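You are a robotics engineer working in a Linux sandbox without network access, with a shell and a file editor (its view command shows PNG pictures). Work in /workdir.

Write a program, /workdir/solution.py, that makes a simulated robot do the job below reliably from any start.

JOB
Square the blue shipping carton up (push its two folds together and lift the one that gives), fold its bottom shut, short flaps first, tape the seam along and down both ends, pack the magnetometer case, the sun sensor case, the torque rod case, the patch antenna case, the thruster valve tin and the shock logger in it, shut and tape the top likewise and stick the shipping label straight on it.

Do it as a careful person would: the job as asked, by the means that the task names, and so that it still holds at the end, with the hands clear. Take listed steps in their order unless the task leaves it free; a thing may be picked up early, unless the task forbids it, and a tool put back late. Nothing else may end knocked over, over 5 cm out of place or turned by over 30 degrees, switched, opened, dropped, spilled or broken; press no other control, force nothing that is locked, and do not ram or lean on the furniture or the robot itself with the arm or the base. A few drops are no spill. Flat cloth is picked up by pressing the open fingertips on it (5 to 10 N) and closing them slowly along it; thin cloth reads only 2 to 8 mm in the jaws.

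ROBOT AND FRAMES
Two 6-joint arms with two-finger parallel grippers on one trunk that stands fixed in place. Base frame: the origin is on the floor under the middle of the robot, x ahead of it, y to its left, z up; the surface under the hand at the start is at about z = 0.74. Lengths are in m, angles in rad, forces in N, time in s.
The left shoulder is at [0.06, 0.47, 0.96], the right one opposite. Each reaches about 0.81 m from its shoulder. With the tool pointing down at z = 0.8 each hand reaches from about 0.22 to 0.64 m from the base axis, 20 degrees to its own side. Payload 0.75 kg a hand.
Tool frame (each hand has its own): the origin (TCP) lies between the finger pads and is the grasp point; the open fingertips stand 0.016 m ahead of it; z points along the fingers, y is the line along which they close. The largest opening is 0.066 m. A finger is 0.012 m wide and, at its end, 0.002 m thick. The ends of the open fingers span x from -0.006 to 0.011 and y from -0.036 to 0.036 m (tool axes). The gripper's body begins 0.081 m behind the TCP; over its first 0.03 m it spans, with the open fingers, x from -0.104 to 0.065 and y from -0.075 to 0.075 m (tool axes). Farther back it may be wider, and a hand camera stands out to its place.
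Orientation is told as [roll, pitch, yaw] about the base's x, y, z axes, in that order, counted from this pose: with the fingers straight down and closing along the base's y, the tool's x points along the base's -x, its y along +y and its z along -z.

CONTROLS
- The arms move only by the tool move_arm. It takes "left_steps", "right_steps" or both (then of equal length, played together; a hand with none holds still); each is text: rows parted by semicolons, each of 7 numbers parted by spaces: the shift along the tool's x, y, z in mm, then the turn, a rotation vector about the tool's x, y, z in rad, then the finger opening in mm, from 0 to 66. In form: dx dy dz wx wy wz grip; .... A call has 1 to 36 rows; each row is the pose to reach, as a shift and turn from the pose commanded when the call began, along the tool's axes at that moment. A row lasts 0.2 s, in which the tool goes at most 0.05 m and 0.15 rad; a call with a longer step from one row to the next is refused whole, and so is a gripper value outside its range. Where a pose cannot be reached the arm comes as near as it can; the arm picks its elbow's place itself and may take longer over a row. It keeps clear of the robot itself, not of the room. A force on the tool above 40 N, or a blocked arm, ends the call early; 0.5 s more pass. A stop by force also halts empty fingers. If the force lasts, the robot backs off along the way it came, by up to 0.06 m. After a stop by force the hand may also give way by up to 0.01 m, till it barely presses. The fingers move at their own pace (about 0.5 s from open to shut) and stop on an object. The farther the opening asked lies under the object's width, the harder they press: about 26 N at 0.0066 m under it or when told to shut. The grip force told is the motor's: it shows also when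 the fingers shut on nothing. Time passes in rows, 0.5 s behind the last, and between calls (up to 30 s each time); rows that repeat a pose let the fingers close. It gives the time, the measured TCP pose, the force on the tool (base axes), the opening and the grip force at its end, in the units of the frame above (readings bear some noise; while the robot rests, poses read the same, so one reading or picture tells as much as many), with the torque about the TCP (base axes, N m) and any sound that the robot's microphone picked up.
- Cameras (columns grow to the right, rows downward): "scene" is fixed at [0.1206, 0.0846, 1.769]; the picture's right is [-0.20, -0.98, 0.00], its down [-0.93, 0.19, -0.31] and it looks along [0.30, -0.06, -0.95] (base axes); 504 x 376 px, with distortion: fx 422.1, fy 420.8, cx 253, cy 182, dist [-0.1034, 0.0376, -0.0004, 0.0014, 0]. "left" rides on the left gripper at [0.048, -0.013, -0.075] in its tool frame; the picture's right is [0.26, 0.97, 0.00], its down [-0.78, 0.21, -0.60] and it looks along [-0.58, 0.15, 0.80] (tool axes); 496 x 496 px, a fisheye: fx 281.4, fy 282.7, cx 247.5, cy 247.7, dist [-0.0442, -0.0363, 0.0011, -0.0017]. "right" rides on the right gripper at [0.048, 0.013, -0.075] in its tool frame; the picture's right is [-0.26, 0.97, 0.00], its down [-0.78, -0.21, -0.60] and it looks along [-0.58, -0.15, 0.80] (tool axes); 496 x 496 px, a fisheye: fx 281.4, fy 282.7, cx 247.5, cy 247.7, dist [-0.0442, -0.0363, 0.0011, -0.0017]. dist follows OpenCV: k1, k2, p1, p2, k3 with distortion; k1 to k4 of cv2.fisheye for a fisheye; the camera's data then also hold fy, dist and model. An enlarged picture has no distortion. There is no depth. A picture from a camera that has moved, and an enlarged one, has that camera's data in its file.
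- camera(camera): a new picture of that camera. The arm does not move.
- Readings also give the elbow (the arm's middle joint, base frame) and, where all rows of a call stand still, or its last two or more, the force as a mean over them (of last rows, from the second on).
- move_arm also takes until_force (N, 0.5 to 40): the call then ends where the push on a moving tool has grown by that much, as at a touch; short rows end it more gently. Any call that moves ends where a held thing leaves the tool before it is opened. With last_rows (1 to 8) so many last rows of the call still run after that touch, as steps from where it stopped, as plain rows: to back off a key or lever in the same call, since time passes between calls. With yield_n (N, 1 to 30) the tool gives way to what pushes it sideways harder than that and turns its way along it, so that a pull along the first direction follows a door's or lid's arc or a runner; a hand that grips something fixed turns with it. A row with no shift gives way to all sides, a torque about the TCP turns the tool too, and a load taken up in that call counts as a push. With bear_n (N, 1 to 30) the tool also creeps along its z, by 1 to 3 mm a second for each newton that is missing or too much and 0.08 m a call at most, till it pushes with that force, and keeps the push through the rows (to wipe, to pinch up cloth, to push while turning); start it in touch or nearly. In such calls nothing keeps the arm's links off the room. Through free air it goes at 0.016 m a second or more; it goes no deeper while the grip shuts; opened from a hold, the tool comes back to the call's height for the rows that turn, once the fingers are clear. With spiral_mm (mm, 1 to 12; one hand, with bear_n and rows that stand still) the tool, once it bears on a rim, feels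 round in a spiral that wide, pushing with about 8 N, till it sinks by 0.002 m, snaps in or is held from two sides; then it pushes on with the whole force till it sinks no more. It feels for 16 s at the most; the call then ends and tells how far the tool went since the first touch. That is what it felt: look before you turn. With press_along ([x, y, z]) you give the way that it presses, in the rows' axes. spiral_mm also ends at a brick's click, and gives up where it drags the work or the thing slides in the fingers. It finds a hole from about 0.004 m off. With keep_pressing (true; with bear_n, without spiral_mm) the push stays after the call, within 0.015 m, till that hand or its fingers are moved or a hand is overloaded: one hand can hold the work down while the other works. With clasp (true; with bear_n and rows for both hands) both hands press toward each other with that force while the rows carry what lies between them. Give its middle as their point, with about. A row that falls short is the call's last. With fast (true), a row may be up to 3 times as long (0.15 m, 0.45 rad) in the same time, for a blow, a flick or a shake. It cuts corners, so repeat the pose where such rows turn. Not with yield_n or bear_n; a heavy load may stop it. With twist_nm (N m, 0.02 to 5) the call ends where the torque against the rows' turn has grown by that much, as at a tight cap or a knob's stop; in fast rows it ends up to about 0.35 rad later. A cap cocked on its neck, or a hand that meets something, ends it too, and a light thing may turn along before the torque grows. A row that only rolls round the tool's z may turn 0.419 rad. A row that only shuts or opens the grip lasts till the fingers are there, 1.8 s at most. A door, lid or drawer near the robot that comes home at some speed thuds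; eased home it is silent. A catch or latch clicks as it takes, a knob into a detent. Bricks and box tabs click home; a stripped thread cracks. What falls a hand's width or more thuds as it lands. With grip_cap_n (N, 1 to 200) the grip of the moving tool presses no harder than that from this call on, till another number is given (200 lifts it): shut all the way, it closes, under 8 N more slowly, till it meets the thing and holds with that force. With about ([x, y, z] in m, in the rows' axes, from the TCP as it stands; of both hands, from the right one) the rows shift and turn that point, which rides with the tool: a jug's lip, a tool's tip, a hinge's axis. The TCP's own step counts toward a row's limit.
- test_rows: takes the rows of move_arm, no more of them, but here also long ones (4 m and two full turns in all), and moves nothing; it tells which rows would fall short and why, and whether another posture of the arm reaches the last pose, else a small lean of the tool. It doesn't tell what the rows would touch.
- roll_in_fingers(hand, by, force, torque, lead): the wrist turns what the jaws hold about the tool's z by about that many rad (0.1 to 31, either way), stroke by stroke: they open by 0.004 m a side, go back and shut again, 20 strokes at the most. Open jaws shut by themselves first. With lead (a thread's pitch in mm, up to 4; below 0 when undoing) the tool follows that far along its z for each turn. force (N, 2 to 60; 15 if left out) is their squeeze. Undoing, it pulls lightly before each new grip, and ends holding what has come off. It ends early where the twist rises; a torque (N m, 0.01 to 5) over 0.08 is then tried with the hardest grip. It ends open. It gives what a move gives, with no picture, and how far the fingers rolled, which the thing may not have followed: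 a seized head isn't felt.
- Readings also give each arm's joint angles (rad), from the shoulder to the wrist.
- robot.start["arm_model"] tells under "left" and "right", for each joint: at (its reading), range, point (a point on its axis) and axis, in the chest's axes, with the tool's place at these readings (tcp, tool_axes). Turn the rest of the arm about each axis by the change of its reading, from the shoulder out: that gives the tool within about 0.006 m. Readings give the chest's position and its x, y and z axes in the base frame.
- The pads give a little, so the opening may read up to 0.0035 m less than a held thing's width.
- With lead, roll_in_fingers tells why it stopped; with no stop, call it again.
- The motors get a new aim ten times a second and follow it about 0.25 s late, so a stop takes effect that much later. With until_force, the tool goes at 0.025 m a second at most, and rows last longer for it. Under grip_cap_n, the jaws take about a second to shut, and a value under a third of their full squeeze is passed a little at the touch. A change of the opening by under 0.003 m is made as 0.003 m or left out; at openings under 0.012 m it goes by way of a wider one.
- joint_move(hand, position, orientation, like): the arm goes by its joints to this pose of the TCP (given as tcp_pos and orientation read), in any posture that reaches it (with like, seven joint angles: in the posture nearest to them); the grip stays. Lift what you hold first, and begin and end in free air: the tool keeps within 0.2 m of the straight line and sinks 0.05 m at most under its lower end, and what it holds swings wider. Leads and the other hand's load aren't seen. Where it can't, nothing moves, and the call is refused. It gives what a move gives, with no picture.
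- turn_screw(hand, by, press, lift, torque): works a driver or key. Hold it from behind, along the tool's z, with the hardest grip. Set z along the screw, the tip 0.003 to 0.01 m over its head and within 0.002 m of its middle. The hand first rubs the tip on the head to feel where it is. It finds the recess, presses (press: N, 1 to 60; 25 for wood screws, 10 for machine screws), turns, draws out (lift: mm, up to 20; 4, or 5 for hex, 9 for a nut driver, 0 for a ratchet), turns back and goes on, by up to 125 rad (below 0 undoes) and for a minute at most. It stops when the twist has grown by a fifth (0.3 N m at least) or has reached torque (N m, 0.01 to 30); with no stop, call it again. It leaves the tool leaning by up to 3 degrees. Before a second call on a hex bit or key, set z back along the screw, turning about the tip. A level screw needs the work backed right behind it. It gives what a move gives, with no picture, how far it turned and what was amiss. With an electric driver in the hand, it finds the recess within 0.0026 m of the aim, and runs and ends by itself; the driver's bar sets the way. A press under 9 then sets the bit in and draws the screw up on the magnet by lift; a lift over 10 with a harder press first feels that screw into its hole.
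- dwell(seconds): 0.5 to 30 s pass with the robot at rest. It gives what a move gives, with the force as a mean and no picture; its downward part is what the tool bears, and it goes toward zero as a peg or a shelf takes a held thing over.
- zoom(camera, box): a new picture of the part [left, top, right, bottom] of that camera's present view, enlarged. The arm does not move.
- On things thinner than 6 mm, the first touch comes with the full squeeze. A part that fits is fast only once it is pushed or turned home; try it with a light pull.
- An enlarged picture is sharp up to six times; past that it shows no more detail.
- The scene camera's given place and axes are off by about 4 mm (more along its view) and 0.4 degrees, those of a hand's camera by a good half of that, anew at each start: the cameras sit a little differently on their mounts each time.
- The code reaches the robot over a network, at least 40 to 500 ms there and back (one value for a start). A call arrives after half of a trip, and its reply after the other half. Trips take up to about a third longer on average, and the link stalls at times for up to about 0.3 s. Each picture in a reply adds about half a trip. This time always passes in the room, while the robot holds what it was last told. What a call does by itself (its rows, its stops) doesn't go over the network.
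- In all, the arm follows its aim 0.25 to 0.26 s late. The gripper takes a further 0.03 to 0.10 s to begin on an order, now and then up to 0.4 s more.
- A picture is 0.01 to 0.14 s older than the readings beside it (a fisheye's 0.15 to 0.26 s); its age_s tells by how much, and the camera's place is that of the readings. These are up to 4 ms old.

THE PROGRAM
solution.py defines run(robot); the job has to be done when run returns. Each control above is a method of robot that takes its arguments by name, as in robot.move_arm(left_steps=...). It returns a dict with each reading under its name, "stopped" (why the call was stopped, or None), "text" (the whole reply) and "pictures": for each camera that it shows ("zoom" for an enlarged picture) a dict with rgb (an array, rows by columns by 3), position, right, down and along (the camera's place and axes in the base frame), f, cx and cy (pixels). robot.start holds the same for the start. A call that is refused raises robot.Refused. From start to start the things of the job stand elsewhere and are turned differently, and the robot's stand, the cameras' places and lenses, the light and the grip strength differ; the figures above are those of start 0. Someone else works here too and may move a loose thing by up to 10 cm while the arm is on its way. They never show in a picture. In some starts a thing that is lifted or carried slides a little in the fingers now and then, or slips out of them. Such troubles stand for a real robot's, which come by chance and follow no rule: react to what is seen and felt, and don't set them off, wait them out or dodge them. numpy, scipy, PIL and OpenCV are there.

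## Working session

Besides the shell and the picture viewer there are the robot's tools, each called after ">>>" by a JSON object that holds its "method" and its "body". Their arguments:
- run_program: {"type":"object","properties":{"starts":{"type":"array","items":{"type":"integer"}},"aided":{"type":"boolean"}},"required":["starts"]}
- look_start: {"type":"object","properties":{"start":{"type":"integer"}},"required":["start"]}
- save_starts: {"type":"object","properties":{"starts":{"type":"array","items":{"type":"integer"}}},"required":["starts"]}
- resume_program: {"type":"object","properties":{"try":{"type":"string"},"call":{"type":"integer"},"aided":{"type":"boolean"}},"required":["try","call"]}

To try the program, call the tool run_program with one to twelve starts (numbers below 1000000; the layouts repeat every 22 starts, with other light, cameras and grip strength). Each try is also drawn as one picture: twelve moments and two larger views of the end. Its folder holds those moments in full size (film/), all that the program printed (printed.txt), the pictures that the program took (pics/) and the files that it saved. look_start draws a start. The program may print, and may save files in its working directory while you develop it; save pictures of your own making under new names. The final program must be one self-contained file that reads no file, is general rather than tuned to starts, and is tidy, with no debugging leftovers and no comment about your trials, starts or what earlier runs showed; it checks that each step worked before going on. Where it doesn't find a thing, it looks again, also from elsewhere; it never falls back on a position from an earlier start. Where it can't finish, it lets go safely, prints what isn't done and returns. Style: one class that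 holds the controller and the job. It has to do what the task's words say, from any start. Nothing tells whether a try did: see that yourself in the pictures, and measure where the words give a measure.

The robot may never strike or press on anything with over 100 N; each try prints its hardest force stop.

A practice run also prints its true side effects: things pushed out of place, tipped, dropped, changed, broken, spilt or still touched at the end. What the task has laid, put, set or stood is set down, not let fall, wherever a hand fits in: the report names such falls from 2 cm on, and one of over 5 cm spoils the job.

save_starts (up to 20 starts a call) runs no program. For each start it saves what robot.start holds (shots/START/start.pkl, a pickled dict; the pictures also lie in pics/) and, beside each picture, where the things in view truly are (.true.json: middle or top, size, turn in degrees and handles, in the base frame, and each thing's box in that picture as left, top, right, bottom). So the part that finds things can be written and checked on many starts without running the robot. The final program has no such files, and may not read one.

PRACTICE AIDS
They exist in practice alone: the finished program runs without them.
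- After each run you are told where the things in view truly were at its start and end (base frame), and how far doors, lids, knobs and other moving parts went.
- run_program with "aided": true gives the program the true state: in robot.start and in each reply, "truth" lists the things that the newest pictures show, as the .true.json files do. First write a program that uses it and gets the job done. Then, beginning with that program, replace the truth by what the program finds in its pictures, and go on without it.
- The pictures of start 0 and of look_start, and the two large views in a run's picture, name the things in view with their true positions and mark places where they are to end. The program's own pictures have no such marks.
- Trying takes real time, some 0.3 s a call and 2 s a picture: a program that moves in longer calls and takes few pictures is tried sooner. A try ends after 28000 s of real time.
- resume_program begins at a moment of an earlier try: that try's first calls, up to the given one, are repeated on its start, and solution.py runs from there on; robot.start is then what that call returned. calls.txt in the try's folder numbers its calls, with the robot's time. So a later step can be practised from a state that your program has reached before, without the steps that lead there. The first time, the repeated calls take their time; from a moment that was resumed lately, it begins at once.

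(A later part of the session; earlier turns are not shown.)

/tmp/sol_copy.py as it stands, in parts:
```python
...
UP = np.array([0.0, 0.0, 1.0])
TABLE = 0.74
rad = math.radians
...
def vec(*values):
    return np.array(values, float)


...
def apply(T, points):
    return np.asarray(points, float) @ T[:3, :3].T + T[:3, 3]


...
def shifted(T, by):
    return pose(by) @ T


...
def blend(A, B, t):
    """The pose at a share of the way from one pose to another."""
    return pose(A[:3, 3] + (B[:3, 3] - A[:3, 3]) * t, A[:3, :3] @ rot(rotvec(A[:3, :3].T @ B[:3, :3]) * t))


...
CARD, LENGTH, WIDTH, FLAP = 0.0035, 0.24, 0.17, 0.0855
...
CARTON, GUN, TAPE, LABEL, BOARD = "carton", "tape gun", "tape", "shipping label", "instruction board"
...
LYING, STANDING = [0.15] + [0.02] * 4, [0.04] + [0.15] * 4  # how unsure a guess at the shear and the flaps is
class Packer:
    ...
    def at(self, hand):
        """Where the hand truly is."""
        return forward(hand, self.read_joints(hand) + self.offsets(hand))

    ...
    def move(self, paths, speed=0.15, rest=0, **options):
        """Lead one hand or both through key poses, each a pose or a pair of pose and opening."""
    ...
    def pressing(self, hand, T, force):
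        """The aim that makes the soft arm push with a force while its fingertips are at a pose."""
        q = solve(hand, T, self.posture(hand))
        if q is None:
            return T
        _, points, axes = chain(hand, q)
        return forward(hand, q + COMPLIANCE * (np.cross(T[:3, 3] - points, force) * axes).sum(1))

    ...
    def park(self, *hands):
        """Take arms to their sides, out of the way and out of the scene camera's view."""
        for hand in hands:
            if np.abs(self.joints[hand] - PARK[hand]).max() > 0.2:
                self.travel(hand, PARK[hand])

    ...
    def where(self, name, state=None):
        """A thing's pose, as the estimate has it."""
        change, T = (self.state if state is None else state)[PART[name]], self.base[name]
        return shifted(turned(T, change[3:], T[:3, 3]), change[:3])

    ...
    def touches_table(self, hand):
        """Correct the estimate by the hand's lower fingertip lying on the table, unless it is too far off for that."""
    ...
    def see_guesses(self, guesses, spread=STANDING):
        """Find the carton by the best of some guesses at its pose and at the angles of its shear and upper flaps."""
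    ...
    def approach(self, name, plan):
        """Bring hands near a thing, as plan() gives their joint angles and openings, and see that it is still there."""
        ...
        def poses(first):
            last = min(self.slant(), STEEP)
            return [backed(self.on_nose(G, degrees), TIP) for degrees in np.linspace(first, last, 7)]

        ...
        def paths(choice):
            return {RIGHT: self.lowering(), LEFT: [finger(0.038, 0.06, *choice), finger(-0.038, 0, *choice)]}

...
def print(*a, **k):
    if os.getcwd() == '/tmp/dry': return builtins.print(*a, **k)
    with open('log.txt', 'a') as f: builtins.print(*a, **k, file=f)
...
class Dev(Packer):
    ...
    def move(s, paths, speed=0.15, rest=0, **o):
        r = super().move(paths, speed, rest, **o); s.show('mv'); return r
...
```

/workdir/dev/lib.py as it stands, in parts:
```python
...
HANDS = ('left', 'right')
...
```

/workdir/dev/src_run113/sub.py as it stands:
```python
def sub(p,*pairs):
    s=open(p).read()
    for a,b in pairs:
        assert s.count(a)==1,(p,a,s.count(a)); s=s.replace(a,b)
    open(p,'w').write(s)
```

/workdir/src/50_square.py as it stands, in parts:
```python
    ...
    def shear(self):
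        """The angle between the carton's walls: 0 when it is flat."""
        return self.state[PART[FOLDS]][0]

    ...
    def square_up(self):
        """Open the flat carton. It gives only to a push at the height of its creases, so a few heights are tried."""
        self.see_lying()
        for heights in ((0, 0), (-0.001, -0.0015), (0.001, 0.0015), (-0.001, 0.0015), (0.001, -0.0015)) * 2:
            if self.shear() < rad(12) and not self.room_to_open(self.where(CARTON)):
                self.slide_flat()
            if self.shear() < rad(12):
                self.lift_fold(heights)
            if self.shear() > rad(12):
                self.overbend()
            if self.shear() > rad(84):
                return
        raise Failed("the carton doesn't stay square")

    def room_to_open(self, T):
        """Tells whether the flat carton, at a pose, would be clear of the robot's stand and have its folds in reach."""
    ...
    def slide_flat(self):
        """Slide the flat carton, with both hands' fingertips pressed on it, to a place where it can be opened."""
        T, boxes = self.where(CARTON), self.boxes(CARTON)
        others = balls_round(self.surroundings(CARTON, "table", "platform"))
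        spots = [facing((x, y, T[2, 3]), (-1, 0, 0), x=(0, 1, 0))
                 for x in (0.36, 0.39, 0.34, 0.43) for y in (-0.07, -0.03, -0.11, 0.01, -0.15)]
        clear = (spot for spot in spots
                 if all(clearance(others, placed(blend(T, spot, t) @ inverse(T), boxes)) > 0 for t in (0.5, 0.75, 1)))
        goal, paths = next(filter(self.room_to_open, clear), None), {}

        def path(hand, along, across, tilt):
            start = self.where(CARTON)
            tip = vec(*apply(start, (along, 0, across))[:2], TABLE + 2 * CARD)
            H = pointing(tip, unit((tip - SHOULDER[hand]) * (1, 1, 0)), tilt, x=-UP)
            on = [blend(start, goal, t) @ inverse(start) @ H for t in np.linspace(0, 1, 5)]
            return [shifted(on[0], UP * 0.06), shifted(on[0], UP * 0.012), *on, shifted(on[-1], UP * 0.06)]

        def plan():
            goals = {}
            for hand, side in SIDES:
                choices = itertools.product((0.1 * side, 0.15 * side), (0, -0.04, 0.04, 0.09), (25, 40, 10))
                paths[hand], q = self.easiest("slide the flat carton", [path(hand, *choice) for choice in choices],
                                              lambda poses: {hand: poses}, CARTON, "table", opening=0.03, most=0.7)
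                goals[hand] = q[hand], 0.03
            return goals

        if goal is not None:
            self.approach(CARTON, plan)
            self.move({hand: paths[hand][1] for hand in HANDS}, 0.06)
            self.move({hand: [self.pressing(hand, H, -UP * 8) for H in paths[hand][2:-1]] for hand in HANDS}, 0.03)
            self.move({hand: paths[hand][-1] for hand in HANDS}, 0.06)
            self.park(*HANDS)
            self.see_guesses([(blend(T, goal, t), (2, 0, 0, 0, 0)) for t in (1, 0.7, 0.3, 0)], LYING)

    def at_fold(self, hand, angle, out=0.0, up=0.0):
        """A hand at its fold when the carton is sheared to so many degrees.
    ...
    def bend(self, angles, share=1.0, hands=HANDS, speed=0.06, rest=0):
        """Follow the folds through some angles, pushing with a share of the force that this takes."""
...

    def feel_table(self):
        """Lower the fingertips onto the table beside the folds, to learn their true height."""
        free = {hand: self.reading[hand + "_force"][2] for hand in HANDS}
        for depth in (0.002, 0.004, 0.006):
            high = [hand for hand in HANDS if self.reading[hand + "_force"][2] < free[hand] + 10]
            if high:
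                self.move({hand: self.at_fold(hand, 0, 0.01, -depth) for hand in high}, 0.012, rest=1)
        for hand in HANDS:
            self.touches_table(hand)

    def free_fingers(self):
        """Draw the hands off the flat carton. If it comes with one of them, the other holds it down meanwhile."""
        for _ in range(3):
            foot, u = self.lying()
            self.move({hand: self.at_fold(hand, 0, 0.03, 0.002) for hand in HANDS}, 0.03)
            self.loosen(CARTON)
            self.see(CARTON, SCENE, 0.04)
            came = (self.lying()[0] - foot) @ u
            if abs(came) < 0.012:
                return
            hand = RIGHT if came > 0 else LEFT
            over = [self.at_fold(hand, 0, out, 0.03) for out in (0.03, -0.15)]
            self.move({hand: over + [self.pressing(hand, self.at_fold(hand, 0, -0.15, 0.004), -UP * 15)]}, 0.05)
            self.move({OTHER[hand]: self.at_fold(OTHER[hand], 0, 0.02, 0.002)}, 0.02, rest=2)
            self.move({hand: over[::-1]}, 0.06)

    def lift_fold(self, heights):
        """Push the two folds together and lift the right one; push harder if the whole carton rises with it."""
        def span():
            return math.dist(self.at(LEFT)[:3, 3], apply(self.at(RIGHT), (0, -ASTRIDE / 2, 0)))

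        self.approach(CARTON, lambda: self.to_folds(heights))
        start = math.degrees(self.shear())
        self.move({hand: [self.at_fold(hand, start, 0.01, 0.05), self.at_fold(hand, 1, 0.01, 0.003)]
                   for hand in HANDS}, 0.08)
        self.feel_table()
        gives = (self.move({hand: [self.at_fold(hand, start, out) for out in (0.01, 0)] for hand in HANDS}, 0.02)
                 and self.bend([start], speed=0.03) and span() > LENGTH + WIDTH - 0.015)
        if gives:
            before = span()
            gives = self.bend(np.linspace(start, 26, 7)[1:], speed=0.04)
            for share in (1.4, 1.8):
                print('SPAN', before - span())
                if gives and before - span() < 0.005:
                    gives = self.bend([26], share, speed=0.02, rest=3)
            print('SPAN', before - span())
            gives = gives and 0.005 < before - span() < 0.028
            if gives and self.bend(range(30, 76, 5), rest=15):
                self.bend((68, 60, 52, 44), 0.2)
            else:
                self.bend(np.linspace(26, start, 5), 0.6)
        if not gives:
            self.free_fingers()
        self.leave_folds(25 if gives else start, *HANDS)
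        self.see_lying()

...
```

```bash
cd /workdir; cat src/40_seeing.py; cat src/80_job.py
```

```text
    # ------------------------------------------------------------ seeing

    def forget(self, key, spread=None, value=0):
        """Begin anew with one part of the estimate."""
        part = PART[key]
        self.state[part] = value
        self.doubt[part], self.doubt[:, part] = 0, 0
        self.doubt[part, part] = np.diag(np.square(SPREADS[key] if spread is None else spread))

    def expect(self, name, T, shift=0.03, turn=0.3):
        """Take a thing to lie at about this pose, unsure only of its place and its turn on the level."""
        self.base[name] = T
        self.forget(name, vec(shift, shift, 5 * EXACT, EXACT, EXACT, EXACT if name == TIN else turn))

    def where(self, name, state=None):
        """A thing's pose, as the estimate has it."""
        change, T = (self.state if state is None else state)[PART[name]], self.base[name]
        return shifted(turned(T, change[3:], T[:3, 3]), change[:3])

    def boxes(self, name, state=None, seen=False):
        """A thing's boxes, or those of them whose outline is looked for."""
        T = self.where(name, state)
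        if name != CARTON:
            return placed(T, (OUTLINES if seen else SHAPES)[name])
        shear, *upper = (self.state if state is None else state)[PART[FOLDS]]
        boxes = placed(T, carton_boxes(shear, upper, self.lower_flaps))
        boxes[:, 0, 2] += TABLE - corners(boxes)[..., 2].min() + T[2, 3] - self.base[name][2, 3]
        return boxes

    def touches_table(self, hand):
        """Correct the estimate by the hand's lower fingertip lying on the table, unless it is too far off for that."""
        T, points, axes = chain(hand, self.read_joints(hand) + self.offsets(hand))
        tip = min(apply(T, np.outer((-1, 1), (0, self.gap(hand) / 2 + 0.002, 0))), key=lambda p: p[2])
        if abs(TABLE - tip[2]) < 0.005:
            slope = np.zeros(len(self.state))
            slope[PART["zero", hand]] = slope[PART["play", hand]] = np.cross(axes, tip - points)[:, 2]
            gain = self.doubt @ slope / (slope @ self.doubt @ slope + 0.0003 ** 2)
            self.state += gain * (TABLE - tip[2])
            self.doubt -= np.outer(gain, slope @ self.doubt)

    def true_camera(self, view, state):
        """The pose that the camera of a view truly had, and how the estimate shifts and turns that."""
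        camera, T, frame = view["camera"], view["told"], view["told"][:3, :3]
        effect = np.zeros((6, len(state)))
        if camera != SCENE:
            q = view["joints"] + state[PART["zero", camera]] + state[PART["play", camera]]
            hand, points, axes = chain(camera, q)
            T = hand @ inverse(forward(camera, view["joints"])) @ T
            frame = T[:3, :3]
            by_joints = np.c_[np.cross(axes, T[:3, 3] - points), axes].T
            effect[:, PART["zero", camera]] = effect[:, PART["play", camera]] = by_joints
        effect[:, PART["mount", camera]] = np.kron(np.eye(2), frame)
        mount = state[PART["mount", camera]]
        return T @ pose(mount[:3], rot(mount[3:])), effect

    def view(self, camera, points=None, margin=0.03):
        """An enlarged picture that takes in these points, or all there is to see."""
        lens = self.lenses[camera]
        size = np.array(lens["rgb"].shape[1::-1])
        low, high = np.zeros(2), size - 1.0
        if camera != SCENE:
            self.call("dwell", seconds=0.5)
        if points is not None:
            T = camera_pose(lens) if camera == SCENE else self.at(camera) @ self.mounts[camera]
            p = apply(inverse(T), np.reshape(points, (-1, 3)))
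            pixels = lens_pixels(lens, (p[:, None] + CORNERS * (margin, margin, 0)).reshape(-1, 3))
            middle, half = (pixels.min(0) + pixels.max(0)) / 2, np.maximum(np.ptp(pixels, axis=0) / 2, size / 14)
            low, high = np.clip(middle - half, 0, size - 41), np.clip(middle + half, 40, size - 1)
        picture = self.call("zoom", camera=camera, box=[int(v) for v in (*low, *high)])["pictures"]["zoom"]
        view = dict(camera=camera, rgb=picture["rgb"], told=camera_pose(picture), f=picture["f"],
                    centre=vec(picture["cx"], picture["cy"]), joints=camera in HANDS and self.read_joints(camera))
        view["pose"] = self.true_camera(view, self.state)[0]
        body = {hand: arm_balls(hand, self.read_joints(hand) + self.offsets(hand), self.gap(hand), *self.held[hand])
                for hand in HANDS}
        if camera != SCENE:
            body[camera] = body[camera][:2 * len(FINGER)]
        balls = np.vstack(list(body.values()))
        cubes = np.concatenate([balls[:, None, :3], view["pose"][:3, :3].T * balls[:, 3, None, None]], axis=1)
        view["hidden"] = silhouette(view, cubes)
        return view

    def fit(self, name, view, reach, shown=0.35):
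        """Lay a thing's outline, of which at least some share has to be shown, on a view.

        Gives the share of it that fits, the estimate and that one's doubt.
        """
        free = np.r_[PART[name], PART[FOLDS]] if name == CARTON else np.r_[PART[name]]
        view, state, like = dict(view), self.state.copy(), likeness(name, view)
        if name in ITEMS or (name, view["camera"]) == (GUN, SCENE):
            before_it = self.boxes(CARTON)[slice(None) if view["camera"] == SCENE else UPPER_FLAPS]
            view["hidden"] = view["hidden"] | silhouette(view, grown(before_it, 0.003))
        known = np.linalg.inv(self.doubt)
        for reach in np.geomspace(max(reach, 0.004), 0.003, 3 + int(reach ** 0.5 * 25)):
            view["pose"], effect = self.true_camera(view, state)
            boxes = self.boxes(name, state, True)
            edge, share, normals = rim(view, boxes)
            if len(edge) < 12:
                return 0, self.state, self.doubt
            points = rim_points(boxes, edge, share)
            local = apply(inverse(view["pose"]), points)
            pixel = local[:, 2] / view["f"]
            miss, in_sight = find_edges(view, like, project(view, points), normals, np.maximum(reach / pixel, 3))
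            found, miss = np.isfinite(miss), np.nan_to_num(miss) * pixel
            across = np.c_[normals, -(normals * local[:, :2]).sum(1) / local[:, 2]] @ view["pose"][:3, :3].T
            slope = -np.c_[across, np.cross(points - view["pose"][:3, 3], across)] @ effect
            for i in free[np.diag(self.doubt)[free] > 2 * EXACT ** 2]:
                nudged = self.boxes(name, state + 1e-5 * (np.arange(len(state)) == i), True)
                slope[:, i] = ((rim_points(nudged, edge, share) - points) * across).sum(1) / 1e-5
            noise, step = np.hypot(0.0015, pixel) + (reach - 0.003) / 2, np.zeros(len(state))
            for _ in range(4):
                weight = found / noise ** 2 / (1 + ((miss - slope @ step) / np.maximum(reach / 3, pixel)) ** 2)
                sureness = known + slope.T * weight @ slope
                step = np.linalg.solve(sureness, slope.T @ (weight * miss) + known @ (self.state - state))
            state += step
        fits = found & (np.abs(miss - slope @ step) < 0.0015 + pixel)
        return fits.sum() / max(in_sight.sum(), shown * len(edge)), state, np.linalg.inv(sureness)

    def see(self, name, camera=SCENE, reach=0.03, shown=0.35):
        """Look at a thing that is about where it is taken to be. Tells whether it was seen there."""
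        view = self.view(camera, corners(self.boxes(name)), reach + 0.01)
        share, state, doubt = self.fit(name, view, reach, shown)
        if share >= ENOUGH:
            self.state, self.doubt = state, doubt
        return share >= ENOUGH

    def looks_like(self, name, points, camera=SCENE, margin=0.03):
        """How much each of some points looks like a thing, from 0 to 1, in a new picture."""
        view = self.view(camera, points, margin)
        return sample(likeness(name, view), project(view, points))

    def gaze(self, hand, point, distance, lean, roll):
        """Joint angles at which the hand's camera has a point ahead of the fingers; lean is outward and sideways."""
        out = unit((point - SHOULDER[hand]) * (1, 1, 0))
        along = unit(out * math.tan(lean[0]) + np.cross(UP, out) * math.tan(lean[1]) - UP)
        T = facing(point - along * distance, along, x=-rot(UP * roll) @ out)
        return solve(hand, T @ pose((-0.03, 0, 0)))

    def look_from_above(self, hand, point, distance, lean=(0.2, 0), roll=0.0):
        """Bring the hand's camera over a point, leaning outward as far as the reach needs. Tells whether it could."""
        gap = self.room(hand)
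        for further, more in itertools.product((0, 0.06, 0.12), (0, 0.2, 0.4, 0.6)):
            q = self.gaze(hand, point, distance + further, (lean[0] + more, lean[1]), roll)
            if q is not None and gap(q) > 0.04:
                self.travel(hand, q)
                return True
        return False

    def scan(self, camera, area, side=0.55):
        """Views of an area of the table, given by two corners, tile by tile."""
        counts = np.ceil(np.ptp(area, axis=0) / side).astype(int)
        size = np.ptp(area, axis=0) / counts
        tiles = [area[0] + size * index + np.outer((0, 1), size) for index in np.ndindex(*counts)]
        return [(self.view(camera, corners(box((*tile.mean(0), TABLE + 0.04), (*size, 0.08))), 0.05), tile)
                for tile in tiles]

    def seek(self, name, scan):
        """Try the places in a scan that look most like a thing. Tells whether it is at one of them."""
        before = self.state.copy(), self.doubt.copy(), self.base[name]
        turns = np.radians({CARTON: np.arange(-48, 49, 3), GUN: np.arange(0, 360, 4), LABEL: np.arange(-60, 61, 5),
                            BOARD: np.arange(-30, 31, 2), TIN: [0]}.get(name, np.arange(0, 180, 10)))
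        self.loosen(name)
        camera, places = scan[0][0]["camera"], []
        for T in ways_to_lie(name) if name in self.fallen else [self.where(name)]:
            self.expect(name, T)
            for view, tile in scan:
                found = likely_places(view, likeness(name, view), self.boxes(name, seen=True), T[:3, 3], tile, turns)
                places += [(score, pose((x, y, T[2, 3]), rot(UP * turn) @ T[:3, :3])) for score, x, y, turn in found
                           if x > self.edge]
        for _, T in sorted(places, key=lambda place: -place[0])[:4]:
            self.expect(name, T, 0.015, 0.15)
            reach = 0.015 if camera in HANDS else 0.012 if name in (CARTON, GUN) else 0.008
            if self.see(name, camera, reach, shown=0.35 if name == CARTON else 0.8):
                self.fallen.discard(name)
                return True
        self.state, self.doubt, self.base[name] = before
        return False

    def find(self, name, area, scan=None):
        """Search an area for a thing: with the scene camera, with the arms out of its way, and from the hands."""
        if self.seek(name, scan or self.scan(SCENE, area)):
            return
        free = [hand for hand in HANDS if not self.held[hand] and np.linalg.norm(self.lag(hand)) < 0.015]
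        self.park(*free)
        if self.seek(name, self.scan(SCENE, area, 0.35)):
            return
        points = level_grid(np.maximum(area[0], (self.edge, -1)) + 0.03, area[1], 0.12, TABLE).reshape(-1, 3)
        for point in sorted(points, key=lambda point: math.dist(point[:2], np.mean(area, 0))):
            for hand in sorted(free, key=lambda hand: math.dist(SHOULDER[hand], point))[:1]:
                self.park(*[other for other in free if other != hand])
                if self.look_from_above(hand, point, 0.3) and self.seek(name, self.scan(hand, around(point, 0.1))):
                    return
        self.park(*free)
        if not self.seek(name, self.scan(SCENE, WORKTOP)):
            raise Failed(f"the {name} is nowhere to be seen")

    def behind_carton(self, name):
        """Tells whether the carton is in the way of the scene camera's view of a thing on the table."""
        middle = self.where(name)[:3, 3]
        sight = beads((middle, camera_pose(self.lenses[SCENE])[:3, 3], 0.015))
        return name in (*ITEMS, GUN) and clearance(sight, self.boxes(CARTON)) < 0

    def check_place(self, name, surely=False):
        """Make sure of where a thing is, which someone may have moved. Tells whether it is where it was.

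        Unless it has to be sure, a thing behind the carton is left to be looked at by the hand that takes it.
        """
        T = self.where(name)
        self.loosen(name, 0.005, 0.05)
        if name in self.fallen or not (self.see(name, SCENE, 0.012) or self.behind_carton(name) and not surely):
            self.find(name, around(T[:3, 3], 0.15))
        return not self.has_moved(name, T)

    def expect_carton(self, T, folds, spread=STANDING):
        """Guess at the carton's pose and its folds' angles. Flaps that have never been folded stand quite straight."""
        straight = np.r_[False, np.abs(folds[1:]) < 15]
        self.expect(CARTON, T, 0.02, 0.1)
        self.forget(FOLDS, np.where(straight, 0.02, spread), np.where(straight, 0, np.radians(folds)))

    def see_guesses(self, guesses, spread=STANDING):
        """Find the carton by the best of some guesses at its pose and at the angles of its shear and upper flaps."""
        view, fits = self.view(SCENE, [T[:3, 3] for T, _ in guesses], 0.24), []
        for search in (False, True):
            for T, folds in guesses:
                self.expect_carton(T, folds, spread)
                if search:
                    self.seek(CARTON, [(view, around(T[:3, 3], 0.15))])
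                fits.append((*self.fit(CARTON, view, 0.01 if search else 0.025), self.base[CARTON]))
                if fits[-1][0] > 0.78:
                    break
            share, self.state, self.doubt, self.base[CARTON] = max(fits, key=lambda fit: fit[0])
            if share > 0.7:
                return
        self.check_place(CARTON)

    def look_round(self):
        """Make sure of where the loose things lie."""
        names = [name for name in (*ITEMS, GUN) if name in self.base]
        view = self.view(SCENE, [self.where(name)[:3, 3] for name in names], 0.1)
        for name in names:
            self.loosen(name, 0.003, 0.03)
            if self.fit(name, view, 0.008)[0] < ENOUGH:
                self.check_place(name)

    def loosen(self, name, shift=0.03, turn=0.3):
        """Allow that a thing has shifted and turned on the level."""
        T = self.where(name)
        self.expect(name, pose((*T[:2, 3], self.base[name][2, 3]), T[:3, :3]), shift, turn)

    def survey(self):
        """Find all that the job needs, and what stands round it."""
        self.park(*sorted(HANDS, key=lambda hand: abs(self.at(hand)[1, 3]), reverse=True))
        whole = self.view(SCENE, corners(box((0.5, 0, TABLE), (0.75, 1, 0))))
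        self.edge = table_edge(whole)
        self.forget(FOLDS, [0.003] + [EXACT] * 4, (rad(2), 0, 0, 0, 0))
        self.expect(CARTON, facing((0.4, 0, TABLE), (-1, 0, 0), x=(0, 1, 0)))
        middle = np.array(((0.25, -0.35), (0.65, 0.2)))
        self.find(CARTON, middle, [(whole, middle)])
        for names, area in ((ITEMS, ((0.22, -0.25), (0.74, 0.6))), ((GUN, LABEL), ((0.32, -0.68), (0.82, -0.2)))):
            scan = self.scan(SCENE, area)
            for name in names:
                self.expect(name, pose((*np.mean(area, 0), TABLE + HEIGHTS[name])))
                self.find(name, area, scan)
        self.fixtures["feeder"] = placed(self.where(LABEL), FEEDER)
        behind = np.array(((0.55, -0.35), (0.9, 0.35)))
        self.expect(BOARD, pose((*behind.mean(0), TABLE + HEIGHTS[BOARD])))
        if not (self.seek(BOARD, [(whole, behind)]) or self.seek(BOARD, self.scan(SCENE, behind))):
            del self.base[BOARD]

    def calibrate(self):
        """Learn where the joints' zero points truly are from each hand's views of the flat carton."""
        for hand, side in SIDES:
            seen = 0
            for along, distance, lean, roll in ((0.05, 0.26, (0.3, 0), 0.9), (0.12, 0.17, (0.1, 0.5), -0.3),
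                                                (0, 0.18, (0.7, 0), 0), (0.08, 0.2, (0.2, -0.5), 1.3)):
                point = apply(self.where(CARTON), (along * side, 0, 0))
                if self.look_from_above(hand, point, distance, (lean[0], lean[1] * side), roll * side):
                    seen += (self.see(CARTON, hand, 0.035)
                             or not self.check_place(CARTON) and self.see(CARTON, hand, 0.035))
            self.park(hand)
            if not seen:
                raise Failed(f"the {hand} hand's camera doesn't show the carton")

    def approach(self, name, plan):
        """Bring hands near a thing, as plan() gives their joint angles and openings, and see that it is still there."""
        for _ in range(4):
            goals = plan()
            for hand, (q, opening) in goals.items():
                self.travel(hand, q, opening)
            before = self.where(name)
            self.loosen(name, 0.004, 0.03)
            seen = [self.see(name, hand, 0.01) for hand in goals]
            if (any(seen) or self.see(name, SCENE, 0.01)) and not self.has_moved(name, before):
                return
            self.park(*goals)
            self.check_place(name, surely=True)
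        raise Failed(f"the {name} isn't where it was seen")

    def has_moved(self, name, before, by=0.014):
        return name in self.fallen or np.dot(apart(before, self.where(name)), (1, 0.05)) > by

    # ------------------------------------------------------------ the job

    def shut_and_tape(self):
        """Fold the upper flaps, the short ones first, and tape them, going on from where they are seen to be."""
        half_done = [(a, 88, b, 88) for a, b in ((0, 0), (48, 48), (90, 48), (48, 90))]
        self.see_carton(self.flaps(), *half_done, (0, 0, 0, 0))
        if self.flaps()[1::2].min() < 76:
            self.fold_short_flaps()
        if self.flaps()[::2].max() < 20:
            self.slide_open(ASLANT, self.ease_of_taping)
        self.fold_long_flaps()
        self.take_gun()
        self.lay_tape()

    def turn_over(self):
        """Stand the carton on its taped bottom, where it is easy to pack."""
        if not self.lower_flaps:
            self.lower_flaps = SQUARE
            self.expect_carton(self.where(CARTON) @ rolled(180), (90, 0, 0, 0, 0))
        self.make_room()
        self.stand_up(self.ease_of_packing)

    def clear_hands(self):
        """Draw the hands back from what they touch, lay down what they hold, and park them."""
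        for hand in sorted(HANDS, key=lambda hand: bool(self.holding[hand])):
            name, T = self.holding[hand], self.at(hand)
            if not name and self.reading[hand + "_grip_force"] > 5:
                self.let_go(hand, self.gap(hand) + 0.015)
            path = [T, backed(T, 0.008), shifted(backed(T, 0.012), UP * 0.06)]
            if T[2, 3] < 1 and rehearse(hand, path, start=self.posture(hand))[0]:
                self.move({hand: path}, 0.06)
            if name == GUN:
                self.lift_gun()
                self.put_gun_back()
            elif name in ITEMS:
                self.put_aside(hand)
            self.park(hand)

    def attempt(self, step, *arguments):
        """Do a step. After a mishap, clear the hands and begin it anew. Tells whether it got done."""
        for again in range(4):
            try:
                if again:
                    self.clear_hands()
                step(*arguments)
                return True
            except (Failed, self.robot.Refused, LookupError, ValueError, cv2.error) as mishap:
                print(f"Mishap: {mishap}.")
        return False

    def steps(self):
        """The job, as (what it is in words, the step, its arguments)."""
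        return [("find the things", self.survey), ("check the arms by their cameras", self.calibrate),
                ("make room", self.make_room), ("square the carton up", self.square_up),
                ("stand it bottom up", self.stand_up), ("shut and tape its bottom", self.shut_and_tape),
                ("put the tape gun down", self.return_gun), ("turn the carton over", self.turn_over),
                *[("pack the " + name, self.pack, name) for name in ITEMS],
                ("shut and tape the top", self.shut_and_tape), ("put the tape gun back", self.return_gun),
                ("stick the label on", self.label), ("see that the label is straight", self.check_label)]

    def do_job(self):
        """Do the steps in their order, up to one that fails; a tape gun that is astray doesn't hold up the rest."""
        undone, stuck = [], False
        for words, step, *arguments in self.steps():
            if stuck or not self.attempt(step, *arguments):
                undone.append(words)
                stuck = stuck or step != self.return_gun
        if self.holding[RIGHT] == LABEL:
            self.attempt(self.return_label)
        self.attempt(self.clear_hands)
        print(f"Not done: {'; '.join(undone)}." if undone else "The carton is packed, taped and labelled.")


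def run(robot):
    Packer(robot).do_job()
```

```bash
cd /workdir; wc -l runs/119_start20/log.txt; cut -c1-220 runs/119_start20/log.txt | tail -90
```

```text
100 runs/119_start20/log.txt
  easiest take the shock logger ['T', 0.036, 0] {'l': (1.0, [-0.2, 0.2, 2.1, 0.0, 0.9, 0.1])}
  easiest reach the folds [0, 28, 0, 0.055, 0, 1] {'l': (0.99, [-0.6, 0.4, 2.0, -0.8, 0.6, 0.0])}
  easiest reach the folds [0, 28, 0, 0.055, 0, 1] {'r': (0.99, [0.3, 0.3, 2.2, 0.8, 0.6, -0.4])}
  easiest slide the flat carton T {'l': (0.69, [-1.1, 0.4, 1.9, 0.0, 0.4, -0.0])}
  easiest slide the flat carton T {'r': (0.79, [0.8, 0.3, 2.4, 0.0, -0.2, 0.0])}
  [70] fit carton left 0.77 [ 0.314 -0.065  0.798] 104.6 [ 3. -0.  0.  0.  0.] [ 1.3 -0.7  0.2 -3.7  0.7 -0.2]
  [72] fit carton right 1.02 [ 0.312 -0.062  0.798] 104.5 [ 2. -0. -0.  0.  0.] [ 2.1 -0.3  0.5 -5.1 -2.6  1.4]
[73] t=128 mv | l [0.287 0.034 0.76 ] e[ 0 -1  1] F[-1  3  2] g30.4 | r [ 0.335 -0.157  0.761] e[1 1 2] F[-2 -3  4] g30.0
[74] t=130 STOP stopped in row 8 (right hand): the force on the tool passed its limit at 40 N (the readings are from | l [0.287 0.034 0.754] e[-67  -4  21] F[ 0 -1  6] g30.4 | r [ 0.339 -0.155  0.761] e[-15  22  24] F[-2
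[76] t=132 mv | l [0.287 0.033 0.754] e[0 0 0] F[-1  3  1] g30.4 | r [ 0.34  -0.154  0.761] e[0 1 1] F[1 0 0] g30.0
[77] t=134 mv | l [0.361 0.029 0.808] e[ 1 -1  1] F[-4  4  1] g30.4 | r [ 0.36  -0.169  0.807] e[0 1 0] F[ 1  0 -2] g30.0
  [80] fit carton scene 0.24 [ 0.333 -0.061  0.798] 98.4 [-5.  0. -0.  0.  0.] 
  [80] fit carton scene 0.62 [ 0.318 -0.06   0.798] 104.4 [-1.  0.  0.  0.  0.] 
  [80] fit carton scene 0.77 [ 0.314 -0.061  0.798] 105.0 [ 3.  0. -0.  0.  0.] 
  [80] fit carton scene 0.77 [ 0.313 -0.061  0.798] 105.0 [3. 0. 0. 0. 0.] 
NOTE to [ 0.313 -0.061]
  easiest reach the folds [-0.035, 28, 0, 0, 0, 0] {'l': (0.89, [-0.8, 0.2, 2.3, -1.1, 0.3, -0.1])}
  easiest reach the folds [0, 28, 0, 0, 0, 0] {'r': (0.99, [0.3, 0.3, 2.1, 0.7, 0.8, -0.4])}
  [84] fit carton left 1.00 [ 0.315 -0.063  0.798] 106.4 [2. 1. 0. 1. 0.] [ 1.3 -0.9  0.3 -3.6  0.9 -0.1]
  [86] fit carton right 1.00 [ 0.314 -0.063  0.798] 105.9 [ 2.  0.  0.  1. -0.] [ 2.3 -0.3  0.4 -5.3 -2.6  1.4]
[87] t=160 mv | l [0.288 0.157 0.746] e[ 1 -1  0] F[-2  3  2] g0.0/23 | r [ 0.368 -0.257  0.758] e[-1  0  0] F[-1  0  2] g36.0
[88] t=161 mv | l [0.288 0.156 0.743] e[ 1 -2  2] F[-6 10 13] g0.0/24 | r [ 0.37  -0.256  0.751] e[1 1 1] F[-2 -2  5] g35.8
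[89] t=162 mv | l [0.288 0.156 0.743] e[ 1 -2  2] F[-6 12 13] g0.0/24 | r [ 0.37  -0.256  0.751] e[1 1 3] F[-6 -6 10] g35.8
[90] t=164 mv | l [0.288 0.155 0.743] e[ 1 -2  2] F[-6 11 12] g0.0/24 | r [ 0.371 -0.256  0.75 ] e[2 1 5] F[-12  -8  16] g35.6
[91] t=166 mv | l [0.291 0.147 0.742] e[ 1 -1  0] F[-3  3  2] g0.0/23 | r [ 0.368 -0.247  0.759] e[2 1 1] F[-1  0  0] g36.0
[92] t=167 mv | l [0.294 0.142 0.746] e[ -2  15 -13] F[-4 19  0] g0.0/23 | r [ 0.365 -0.245  0.759] e[ 10 -14  -1] F[  2 -20  -1] g38.8/8
[93] t=171 mv | l [0.293 0.145 0.744] e[ -2  13 -10] F[-1 11  7] g0.0/24 | r [ 0.363 -0.238  0.821] e[ 12 -18  -4] F[  6 -17  -4] g38.4/9
SPAN -0.001225059973161191
[94] t=172 mv | l [0.293 0.145 0.745] e[ -3  19 -15] F[-7 28  0] g0.0/23 | r [ 0.362 -0.237  0.821] e[ 15 -22  -3] F[  4 -27   3] g39.6/12
SPAN -0.00030964896014945564
[95] t=174 mv | l [0.295 0.144 0.746] e[ -3  24 -19] F[-9 34 -1] g0.0/23 | r [ 0.361 -0.238  0.82 ] e[ 18 -27  -3] F[  6 -34   5] g40.4/14
SPAN -6.72219358804349e-05
[96] t=177 mv | l [0.297 0.142 0.747] e[ 3  7 -5] F[ 0 10  0] g0.0/23 | r [ 0.362 -0.247  0.757] e[ 3 -9 -2] F[  0 -11   4] g37.4/5
[97] t=179 mv | l [0.281 0.177 0.744] e[-1  0 -1] F[ 2 -3 -4] g0.0/23 | r [ 0.371 -0.278  0.753] e[-3 -1 -1] F[1 0 1] g36.0
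  [98] fit carton scene 0.75 [ 0.313 -0.062  0.798] 103.9 [ 2.  0.  0.  0. -0.] 
[99] t=183 mv | l [0.269 0.227 0.822] e[ 0  2 -1] F[ 4 -3 -2] g0.0/24 | r [ 0.384 -0.326  0.834] e[1 0 2] F[ 0  1 -4] g36.0
  [102] fit carton scene 0.77 [ 0.313 -0.062  0.746] 103.8 [ 3.  0. -0.  0.  0.] 
  [102] fit carton scene 0.19 [ 0.32  -0.014  0.817] 102.6 [64.  0.  0.  0.  0.] 
  [102] fit carton scene 0.75 [ 0.312 -0.062  0.798] 103.7 [4. 0. 0. 0. 0.] 
  [102] fit carton scene 0.76 [ 0.312 -0.062  0.773] 103.8 [3. 0. 0. 0. 0.] 
  [102] fit carton scene 0.77 [ 0.313 -0.062  0.747] 103.8 [ 3.  0. -0.  0.  0.] 
  [102] fit carton scene 0.19 [0.332 0.021 0.829] 90.6 [90.  0.  0.  0. -0.] 
NOTE slide_flat [ 0.313 -0.062]
  easiest reach the folds [0, 28, 0, 0.055, 0, 1] {'l': (0.99, [-0.6, 0.4, 2.0, -0.8, 0.6, 0.0])}
  easiest reach the folds [0, 28, 0, 0.055, 0, 1] {'r': (0.99, [0.3, 0.3, 2.2, 0.9, 0.6, -0.4])}
  easiest slide the flat carton T {'l': (0.79, [-1.1, 0.4, 1.9, 0.0, 0.4, -0.0])}
  easiest slide the flat carton T {'r': (0.79, [0.8, 0.3, 2.4, 0.0, -0.2, 0.0])}
  [106] fit carton left 0.76 [ 0.314 -0.063  0.747] 104.3 [ 2. -0. -0.  0.  0.] [ 1.3 -0.5  0.2 -3.5  0.5 -0.1]
  [108] fit carton right 1.00 [ 0.313 -0.062  0.747] 104.3 [ 2. -0. -0.  0.  0.] [ 2.1 -0.1  0.3 -5.1 -2.7  1.2]
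[109] t=208 mv | l [0.288 0.037 0.758] e[-1  2 -1] F[0 0 1] g30.0 | r [ 0.336 -0.157  0.761] e[0 2 2] F[-2 -2  3] g30.0
[110] t=213 mv | l [0.356 0.029 0.753] e[ 2 -9 20] F[-14  16  25] g29.8 | r [ 0.365 -0.167  0.759] e[12  9 23] F[ -8 -11  28] g30.0
[111] t=216 mv | l [0.362 0.029 0.809] e[ 2 -1  2] F[ 1 -3 -3] g30.0 | r [ 0.36  -0.168  0.807] e[0 2 0] F[-1  2 -3] g30.0
  [114] fit carton scene 0.99 [ 0.356 -0.075  0.747] 88.5 [ 3.  0. -0. -0.  0.] 
NOTE to [ 0.356 -0.075]
  easiest reach the folds [0, 28, 0, 0, -0.001, 0] {'l': (0.99, [-0.6, 0.4, 2.0, -0.8, 0.6, 0.0])}
  easiest reach the folds [0, 28, 0, 0, -0.002, 0] {'r': (0.99, [0.3, 0.2, 2.3, 0.8, 0.6, -0.3])}
  [118] fit carton left 0.96 [ 0.357 -0.08   0.746] 89.2 [ 3.  0.  0. -0.  0.] [ 1.4 -0.6  0.2 -3.8  1.  -0.2]
  [120] fit carton right 0.99 [ 0.358 -0.078  0.746] 89.3 [ 2.  0.  0.  0. -0.] [ 2.1 -0.2  0.4 -5.4 -2.7  1.2]
[121] t=242 mv | l [0.362 0.14  0.745] e[ 1 -1  1] F[-2  3  3] g0.0/26 | r [ 0.354 -0.282  0.756] e[-2 -2 -1] F[-1  0  2] g36.0
[122] t=243 mv | l [0.362 0.14  0.741] e[ 2 -1  2] F[-5  5  6] g0.0/26 | r [ 0.357 -0.281  0.75 ] e[ 2 -1  1] F[-6 -4  9] g36.0
[123] t=244 mv | l [0.363 0.14  0.741] e[ 2 -1  3] F[-7  8 12] g0.0/26 | r [ 0.358 -0.281  0.75 ] e[ 2 -1  3] F[-9 -6 15] g35.8
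[124] t=246 mv | l [0.363 0.139 0.741] e[ 2 -2  5] F[-8 11 15] g0.0/26 | r [ 0.358 -0.281  0.75 ] e[ 2 -1  3] F[-10  -6  16] g35.8
[125] t=248 mv | l [0.362 0.13  0.742] e[ 1 -1  1] F[-3  4  2] g0.0/25 | r [ 0.358 -0.269  0.758] e[2 1 1] F[-3 -2  2] g36.0
[126] t=249 mv | l [0.363 0.127 0.744] e[  7  16 -10] F[ 0 20  0] g0.0/26 | r [ 0.358 -0.268  0.759] e[  5 -13  -3] F[ -2 -20  -2] g38.8/9
[127] t=252 mv | l [0.362 0.128 0.743] e[ 4 12 -7] F[ 3 10  5] g0.0/26 | r [ 0.356 -0.252  0.825] e[  6 -10  -1] F[ -1 -14   0] g37.6/5
SPAN 0.007266303833762644
SPAN 0.007266303833762644
SPAN 0.007266303833762644
[128] t=260 mv | l [0.358 0.13  0.75 ] e[ 0  6 -5] F[-2  4  1] g0.0/26 | r [ 0.357 -0.141  0.919] e[ 5  0 10] F[-2 -6  9] g35.8
[129] t=262 mv | l [0.362 0.13  0.742] e[ 2  1 -1] F[-3  6  2] g0.0/26 | r [ 0.355 -0.224  0.868] e[ 0 -3  0] F[ 0 -3  5] g36.2
[130] t=266 mv | l [0.362 0.181 0.821] e[-1  1 -1] F[ 3 -3 -2] g0.0/26 | r [ 0.356 -0.273  0.949] e[1 1 1] F[ 0  1 -4] g36.0
  [133] fit carton scene 0.99 [ 0.355 -0.07   0.779] 88.1 [24.  0. -0. -0.  0.] 
  easiest reach the folds [0, 28, 0, 0.048, 0, 1] {'l': (0.99, [-0.6, 0.4, 2.0, -0.8, 0.6, 0.0])}
  easiest reach the folds [0, 28, 0, 0.048, 0, 1] {'r': (0.99, [0.4, 0.1, 2.2, 0.7, 0.7, -0.1])}
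  [137] fit carton left 1.00 [ 0.356 -0.07   0.779] 89.3 [24.  0. -0. -0.  0.] [ 1.3 -0.5  0.2 -3.6  0.8 -0.1]
  [139] fit carton right 1.03 [ 0.355 -0.071  0.779] 88.6 [23.  0.  0.  0.  1.] [ 2.3 -0.1  0.3 -5.2 -2.6  1.2]
[140] t=288 mv | l [0.361 0.142 0.743] e[ 1 -1  1] F[-2  2  3] g0.0/26 | r [ 0.349 -0.263  0.799] e[-1 -1 -1] F[2 1 3] g36.0
[141] t=289 mv | l [0.361 0.129 0.745] e[ 3  5 -3] F[-3  9  2] g0.0/26 | r [ 0.351 -0.249  0.8  ] e[ 3 -4 -1] F[-5 -8  5] g36.8/3
[142] t=295 mv | l [0.358 0.084 0.75 ] e[ 2  8 -7] F[1 6 0] g0.0/26 | r [ 0.351 -0.151  0.908] e[10  5 22] F[-4 -7 18] g39.2/10
[143] t=299 mv | l [0.358 0.134 0.828] e[-1  0 -2] F[ 4 -4 -4] g0.0/26 | r [ 0.351 -0.15   0.907] e[10  6 21] F[-1 -4 19] g38.4/8
[146] t=313 mv | l [0.148 0.61  1.041] e[-2 -1 -2] F[1 2 1] g0.0/26 | r [ 0.357 -0.04   0.86 ] e[ 9  8 29] F[-4 -9 20] g36.4
[147] t=316 mv | l [0.148 0.61  1.041] e[-3 -1 -2] F[2 2 2] g0.0/26 | r [ 0.346 -0.132  0.898] e[0 3 6] F[4 5 2] g36.4
[148] t=318 mv | l [0.148 0.61  1.041] e[-3 -1 -2] F[0 1 1] g0.0/26 | r [ 0.35  -0.158  0.906] e[-2  1  0] F[3 4 1] g36.2
[149] t=320 mv | l [0.148 0.61  1.041] e[-3 -1 -2] F[2 1 0] g0.0/26 | r [ 0.35  -0.208  0.986] e[1 0 0] F[ 1  0 -3] g36.0
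  [151] fit carton scene 0.98 [ 0.35  -0.065  0.828] 87.7 [91. -0.  0. -0.  0.] 
  [154] fit carton left 0.99 [ 0.347 -0.068  0.829] 87.4 [91. -1.  0. -0.  0.] [ 1.4 -0.5  0.2 -3.5  0.7 -0. ]
 truth None 
checkpoint s3 call 155
 truth None 
[156] t=336 end | l [0.15  0.611 1.042] e[-1  0 -1] F[1 4 2] g15.0 | r [ 0.148 -0.61   1.041] e[-3  1 -2] F[ 1 -2  1] g36.0
```

```bash
cd /workdir/src; cat > /tmp/e.py <<'EOF'
from sub import sub
sub('50_square.py',
('''            if self.shear() < rad(12) and not self.room_to_open(self.where(CARTON)):
                self.slide_flat()
            if self.shear() < rad(12):
''','''            for _ in range(3):
                if self.shear() > rad(12) or self.room_to_open(self.where(CARTON)) or not self.slide_flat():
                    break
            if self.shear() < rad(12):
'''),
('''        """Slide the flat carton, with both hands' fingertips pressed on it, to a place where it can be opened."""
''','''        """Slide the flat carton by the fingertips to a place where it can be opened. Tells whether there is one."""
'''),
('''            tip = vec(*apply(start, (along, 0, across))[:2], TABLE + 2 * CARD)
''','''            tip = vec(*apply(start, (along, 0, across))[:2], TABLE + 0.024)
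'''),
('''            return [shifted(on[0], UP * 0.06), shifted(on[0], UP * 0.012), *on, shifted(on[-1], UP * 0.06)]
''','''            return [shifted(on[0], UP * 0.05), *on, shifted(on[-1], UP * 0.05)]
'''),
('''        if goal is not None:
            self.approach(CARTON, plan)
            self.move({hand: paths[hand][1] for hand in HANDS}, 0.06)
            self.move({hand: [self.pressing(hand, H, -UP * 8) for H in paths[hand][2:-1]] for hand in HANDS}, 0.03)
            self.move({hand: paths[hand][-1] for hand in HANDS}, 0.06)
            self.park(*HANDS)
            self.see_guesses([(blend(T, goal, t), (2, 0, 0, 0, 0)) for t in (1, 0.7, 0.3, 0)], LYING)
''','''        if goal is None:
            return False
        self.approach(CARTON, plan)
        self.move({hand: paths[hand][1] for hand in HANDS}, 0.06)
        depths = self.lower_onto({hand: paths[hand][1] for hand in HANDS}, np.arange(0.004, 0.035, 0.003))
        self.move({hand: [shifted(H, -UP * depths[hand]) for H in paths[hand][2:-1]] for hand in HANDS}, 0.03)
        self.move({hand: shifted(self.at(hand), UP * 0.06) for hand in HANDS}, 0.06)
        self.park(*HANDS)
        self.see_guesses([(blend(T, goal, t), (2, 0, 0, 0, 0)) for t in (1, 0.7, 0.3, 0)], LYING)
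        return True

    def lower_onto(self, poses, depths):
        """Lower hands step by step below some poses, each till it bears on something. Gives how far they went."""
        free, gone = {hand: self.reading[hand + "_force"][2] for hand in poses}, {}
        for depth in depths:
            high = [hand for hand in poses if self.reading[hand + "_force"][2] < free[hand] + 10]
            if high:
                gone.update(dict.fromkeys(high, depth))
                self.move({hand: shifted(poses[hand], -UP * depth) for hand in high}, 0.012, rest=1)
        return gone
'''),
('''    def feel_table(self):
        """Lower the fingertips onto the table beside the folds, to learn their true height."""
        free = {hand: self.reading[hand + "_force"][2] for hand in HANDS}
        for depth in (0.002, 0.004, 0.006):
            high = [hand for hand in HANDS if self.reading[hand + "_force"][2] < free[hand] + 10]
            if high:
                self.move({hand: self.at_fold(hand, 0, 0.01, -depth) for hand in high}, 0.012, rest=1)
        for hand in HANDS:
            self.touches_table(hand)

''',''),
('''        self.feel_table()
''','''        self.lower_onto({hand: self.at_fold(hand, 0, 0.01) for hand in HANDS}, (0.002, 0.004, 0.006))
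        for hand in HANDS:
            self.touches_table(hand)
'''),
('''            for share in (1.4, 1.8):
                print('SPAN', before - span())
                if gives and before - span() < 0.005:
                    gives = self.bend([26], share, speed=0.02, rest=3)
            print('SPAN', before - span())
''','''            print('SPAN', before - span())
            if gives and before - span() < 0.005:
                gives = self.bend([26], 1.5, speed=0.02, rest=3)
                print('SPAN', before - span())
'''),
)
EOF
PYTHONPATH=. python3 /tmp/e.py; cat dry_more.py; cat mk.sh; cat y.py yr.py
```

```text
import textwrap
_SRC=open(os.environ.get('SOL','/workdir/solution.py')).read()
def patch(name,*pairs):
    i=_SRC.index('    def '+name+'('); m=re.search(r'\n(    def |    # ---|\S)',_SRC[i+8:]); src=textwrap.dedent(_SRC[i:i+8+m.start()])
    for a,b in pairs:
        assert a in src,(name,a); src=src.replace(a,b)
    exec(src,globals()); setattr(Packer,name,globals()[name])
patch('lift_fold',(' and span() > LENGTH + WIDTH - 0.015',''),(' and 0.005 < before - span() < 0.028',''))
_roll=Packer.roll
Packer.roll=lambda s,*a,**k:_roll(s,*a,**k) or True
patch('press_roller',('(trails(point + inward * depth) - free > (0.009, 0.0004)).any()','trails(point + inward * depth) is not None and depth > 0.03'))
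Packer.looks_like=lambda s,n,p,*a,**k:np.full(len(p),float(n==TAPE))
patch('pick',('abs(self.gap(hand) - width) > 0.006','False'))
Packer.gap=lambda s,h:max(s.reading[h+'_finger_gap'],{GUN:0.0216,LABEL:0,None:0}.get(s.holding[h],min(ITEMS.get(s.holding[h],(0,0))[:2])))
patch('grasp_handle',('abs(self.gap(RIGHT) - 0.022) > 0.004','False'))

Packer.line_up=lambda s:None
Packer.upper_side=Dev.upper_side=lambda s,T: round(T[2,2])
#!/bin/bash
cd /workdir/src; cat [0-8][0-9]_*.py dev.py tr.py "$@" > ../solution.py
def run(robot, first=0, load=None, last=99):
    def go(s):
        for i, (words, *step) in list(enumerate(s.steps()))[first:last + 1]:
            print('==', i, words); ok = s.attempt(*step); s.told(); s.checkpoint('s%d' % i)
            if not ok:
                print('NOT DONE', words); builtins.print('NOT DONE', words)
                if step[0] != s.return_gun: break
            if i in (4, 6, 7, 15): T = s.where(CARTON); print('NOTE %.2f,%.2f,%d' % (*T[:2, 3], round(math.degrees(azimuth(T[:3, 0])))), '')
            if i == 13: s.park(*HANDS)
            if i in (6, 13, 15, 17): s.shot('p%02d' % i, SCENE, s.where(CARTON)[:3, 3] + UP * 0.04, 0.17)
        s.attempt(s.clear_hands)
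    stages(robot, go, load=load)

_run = run
def run(robot):
    for f in sorted(glob.glob('/workdir/runs/*/s[0-9]*.pkl'))[::-1]:
        d = pickle.load(open(f, 'rb'))
        if 'last' in d and np.allclose(d['last'][1:], np.r_[robot.start['left_tcp_pos'], robot.start['right_tcp_pos']], atol=0.002) and -1 < robot.start['time'] - d['last'][0] < 12:
            k = int(re.search(r's(\d+).pkl', f).group(1)); return _run(robot, k + 1, 's%d' % k, k + MORE)
    builtins.print('no checkpoint')
```

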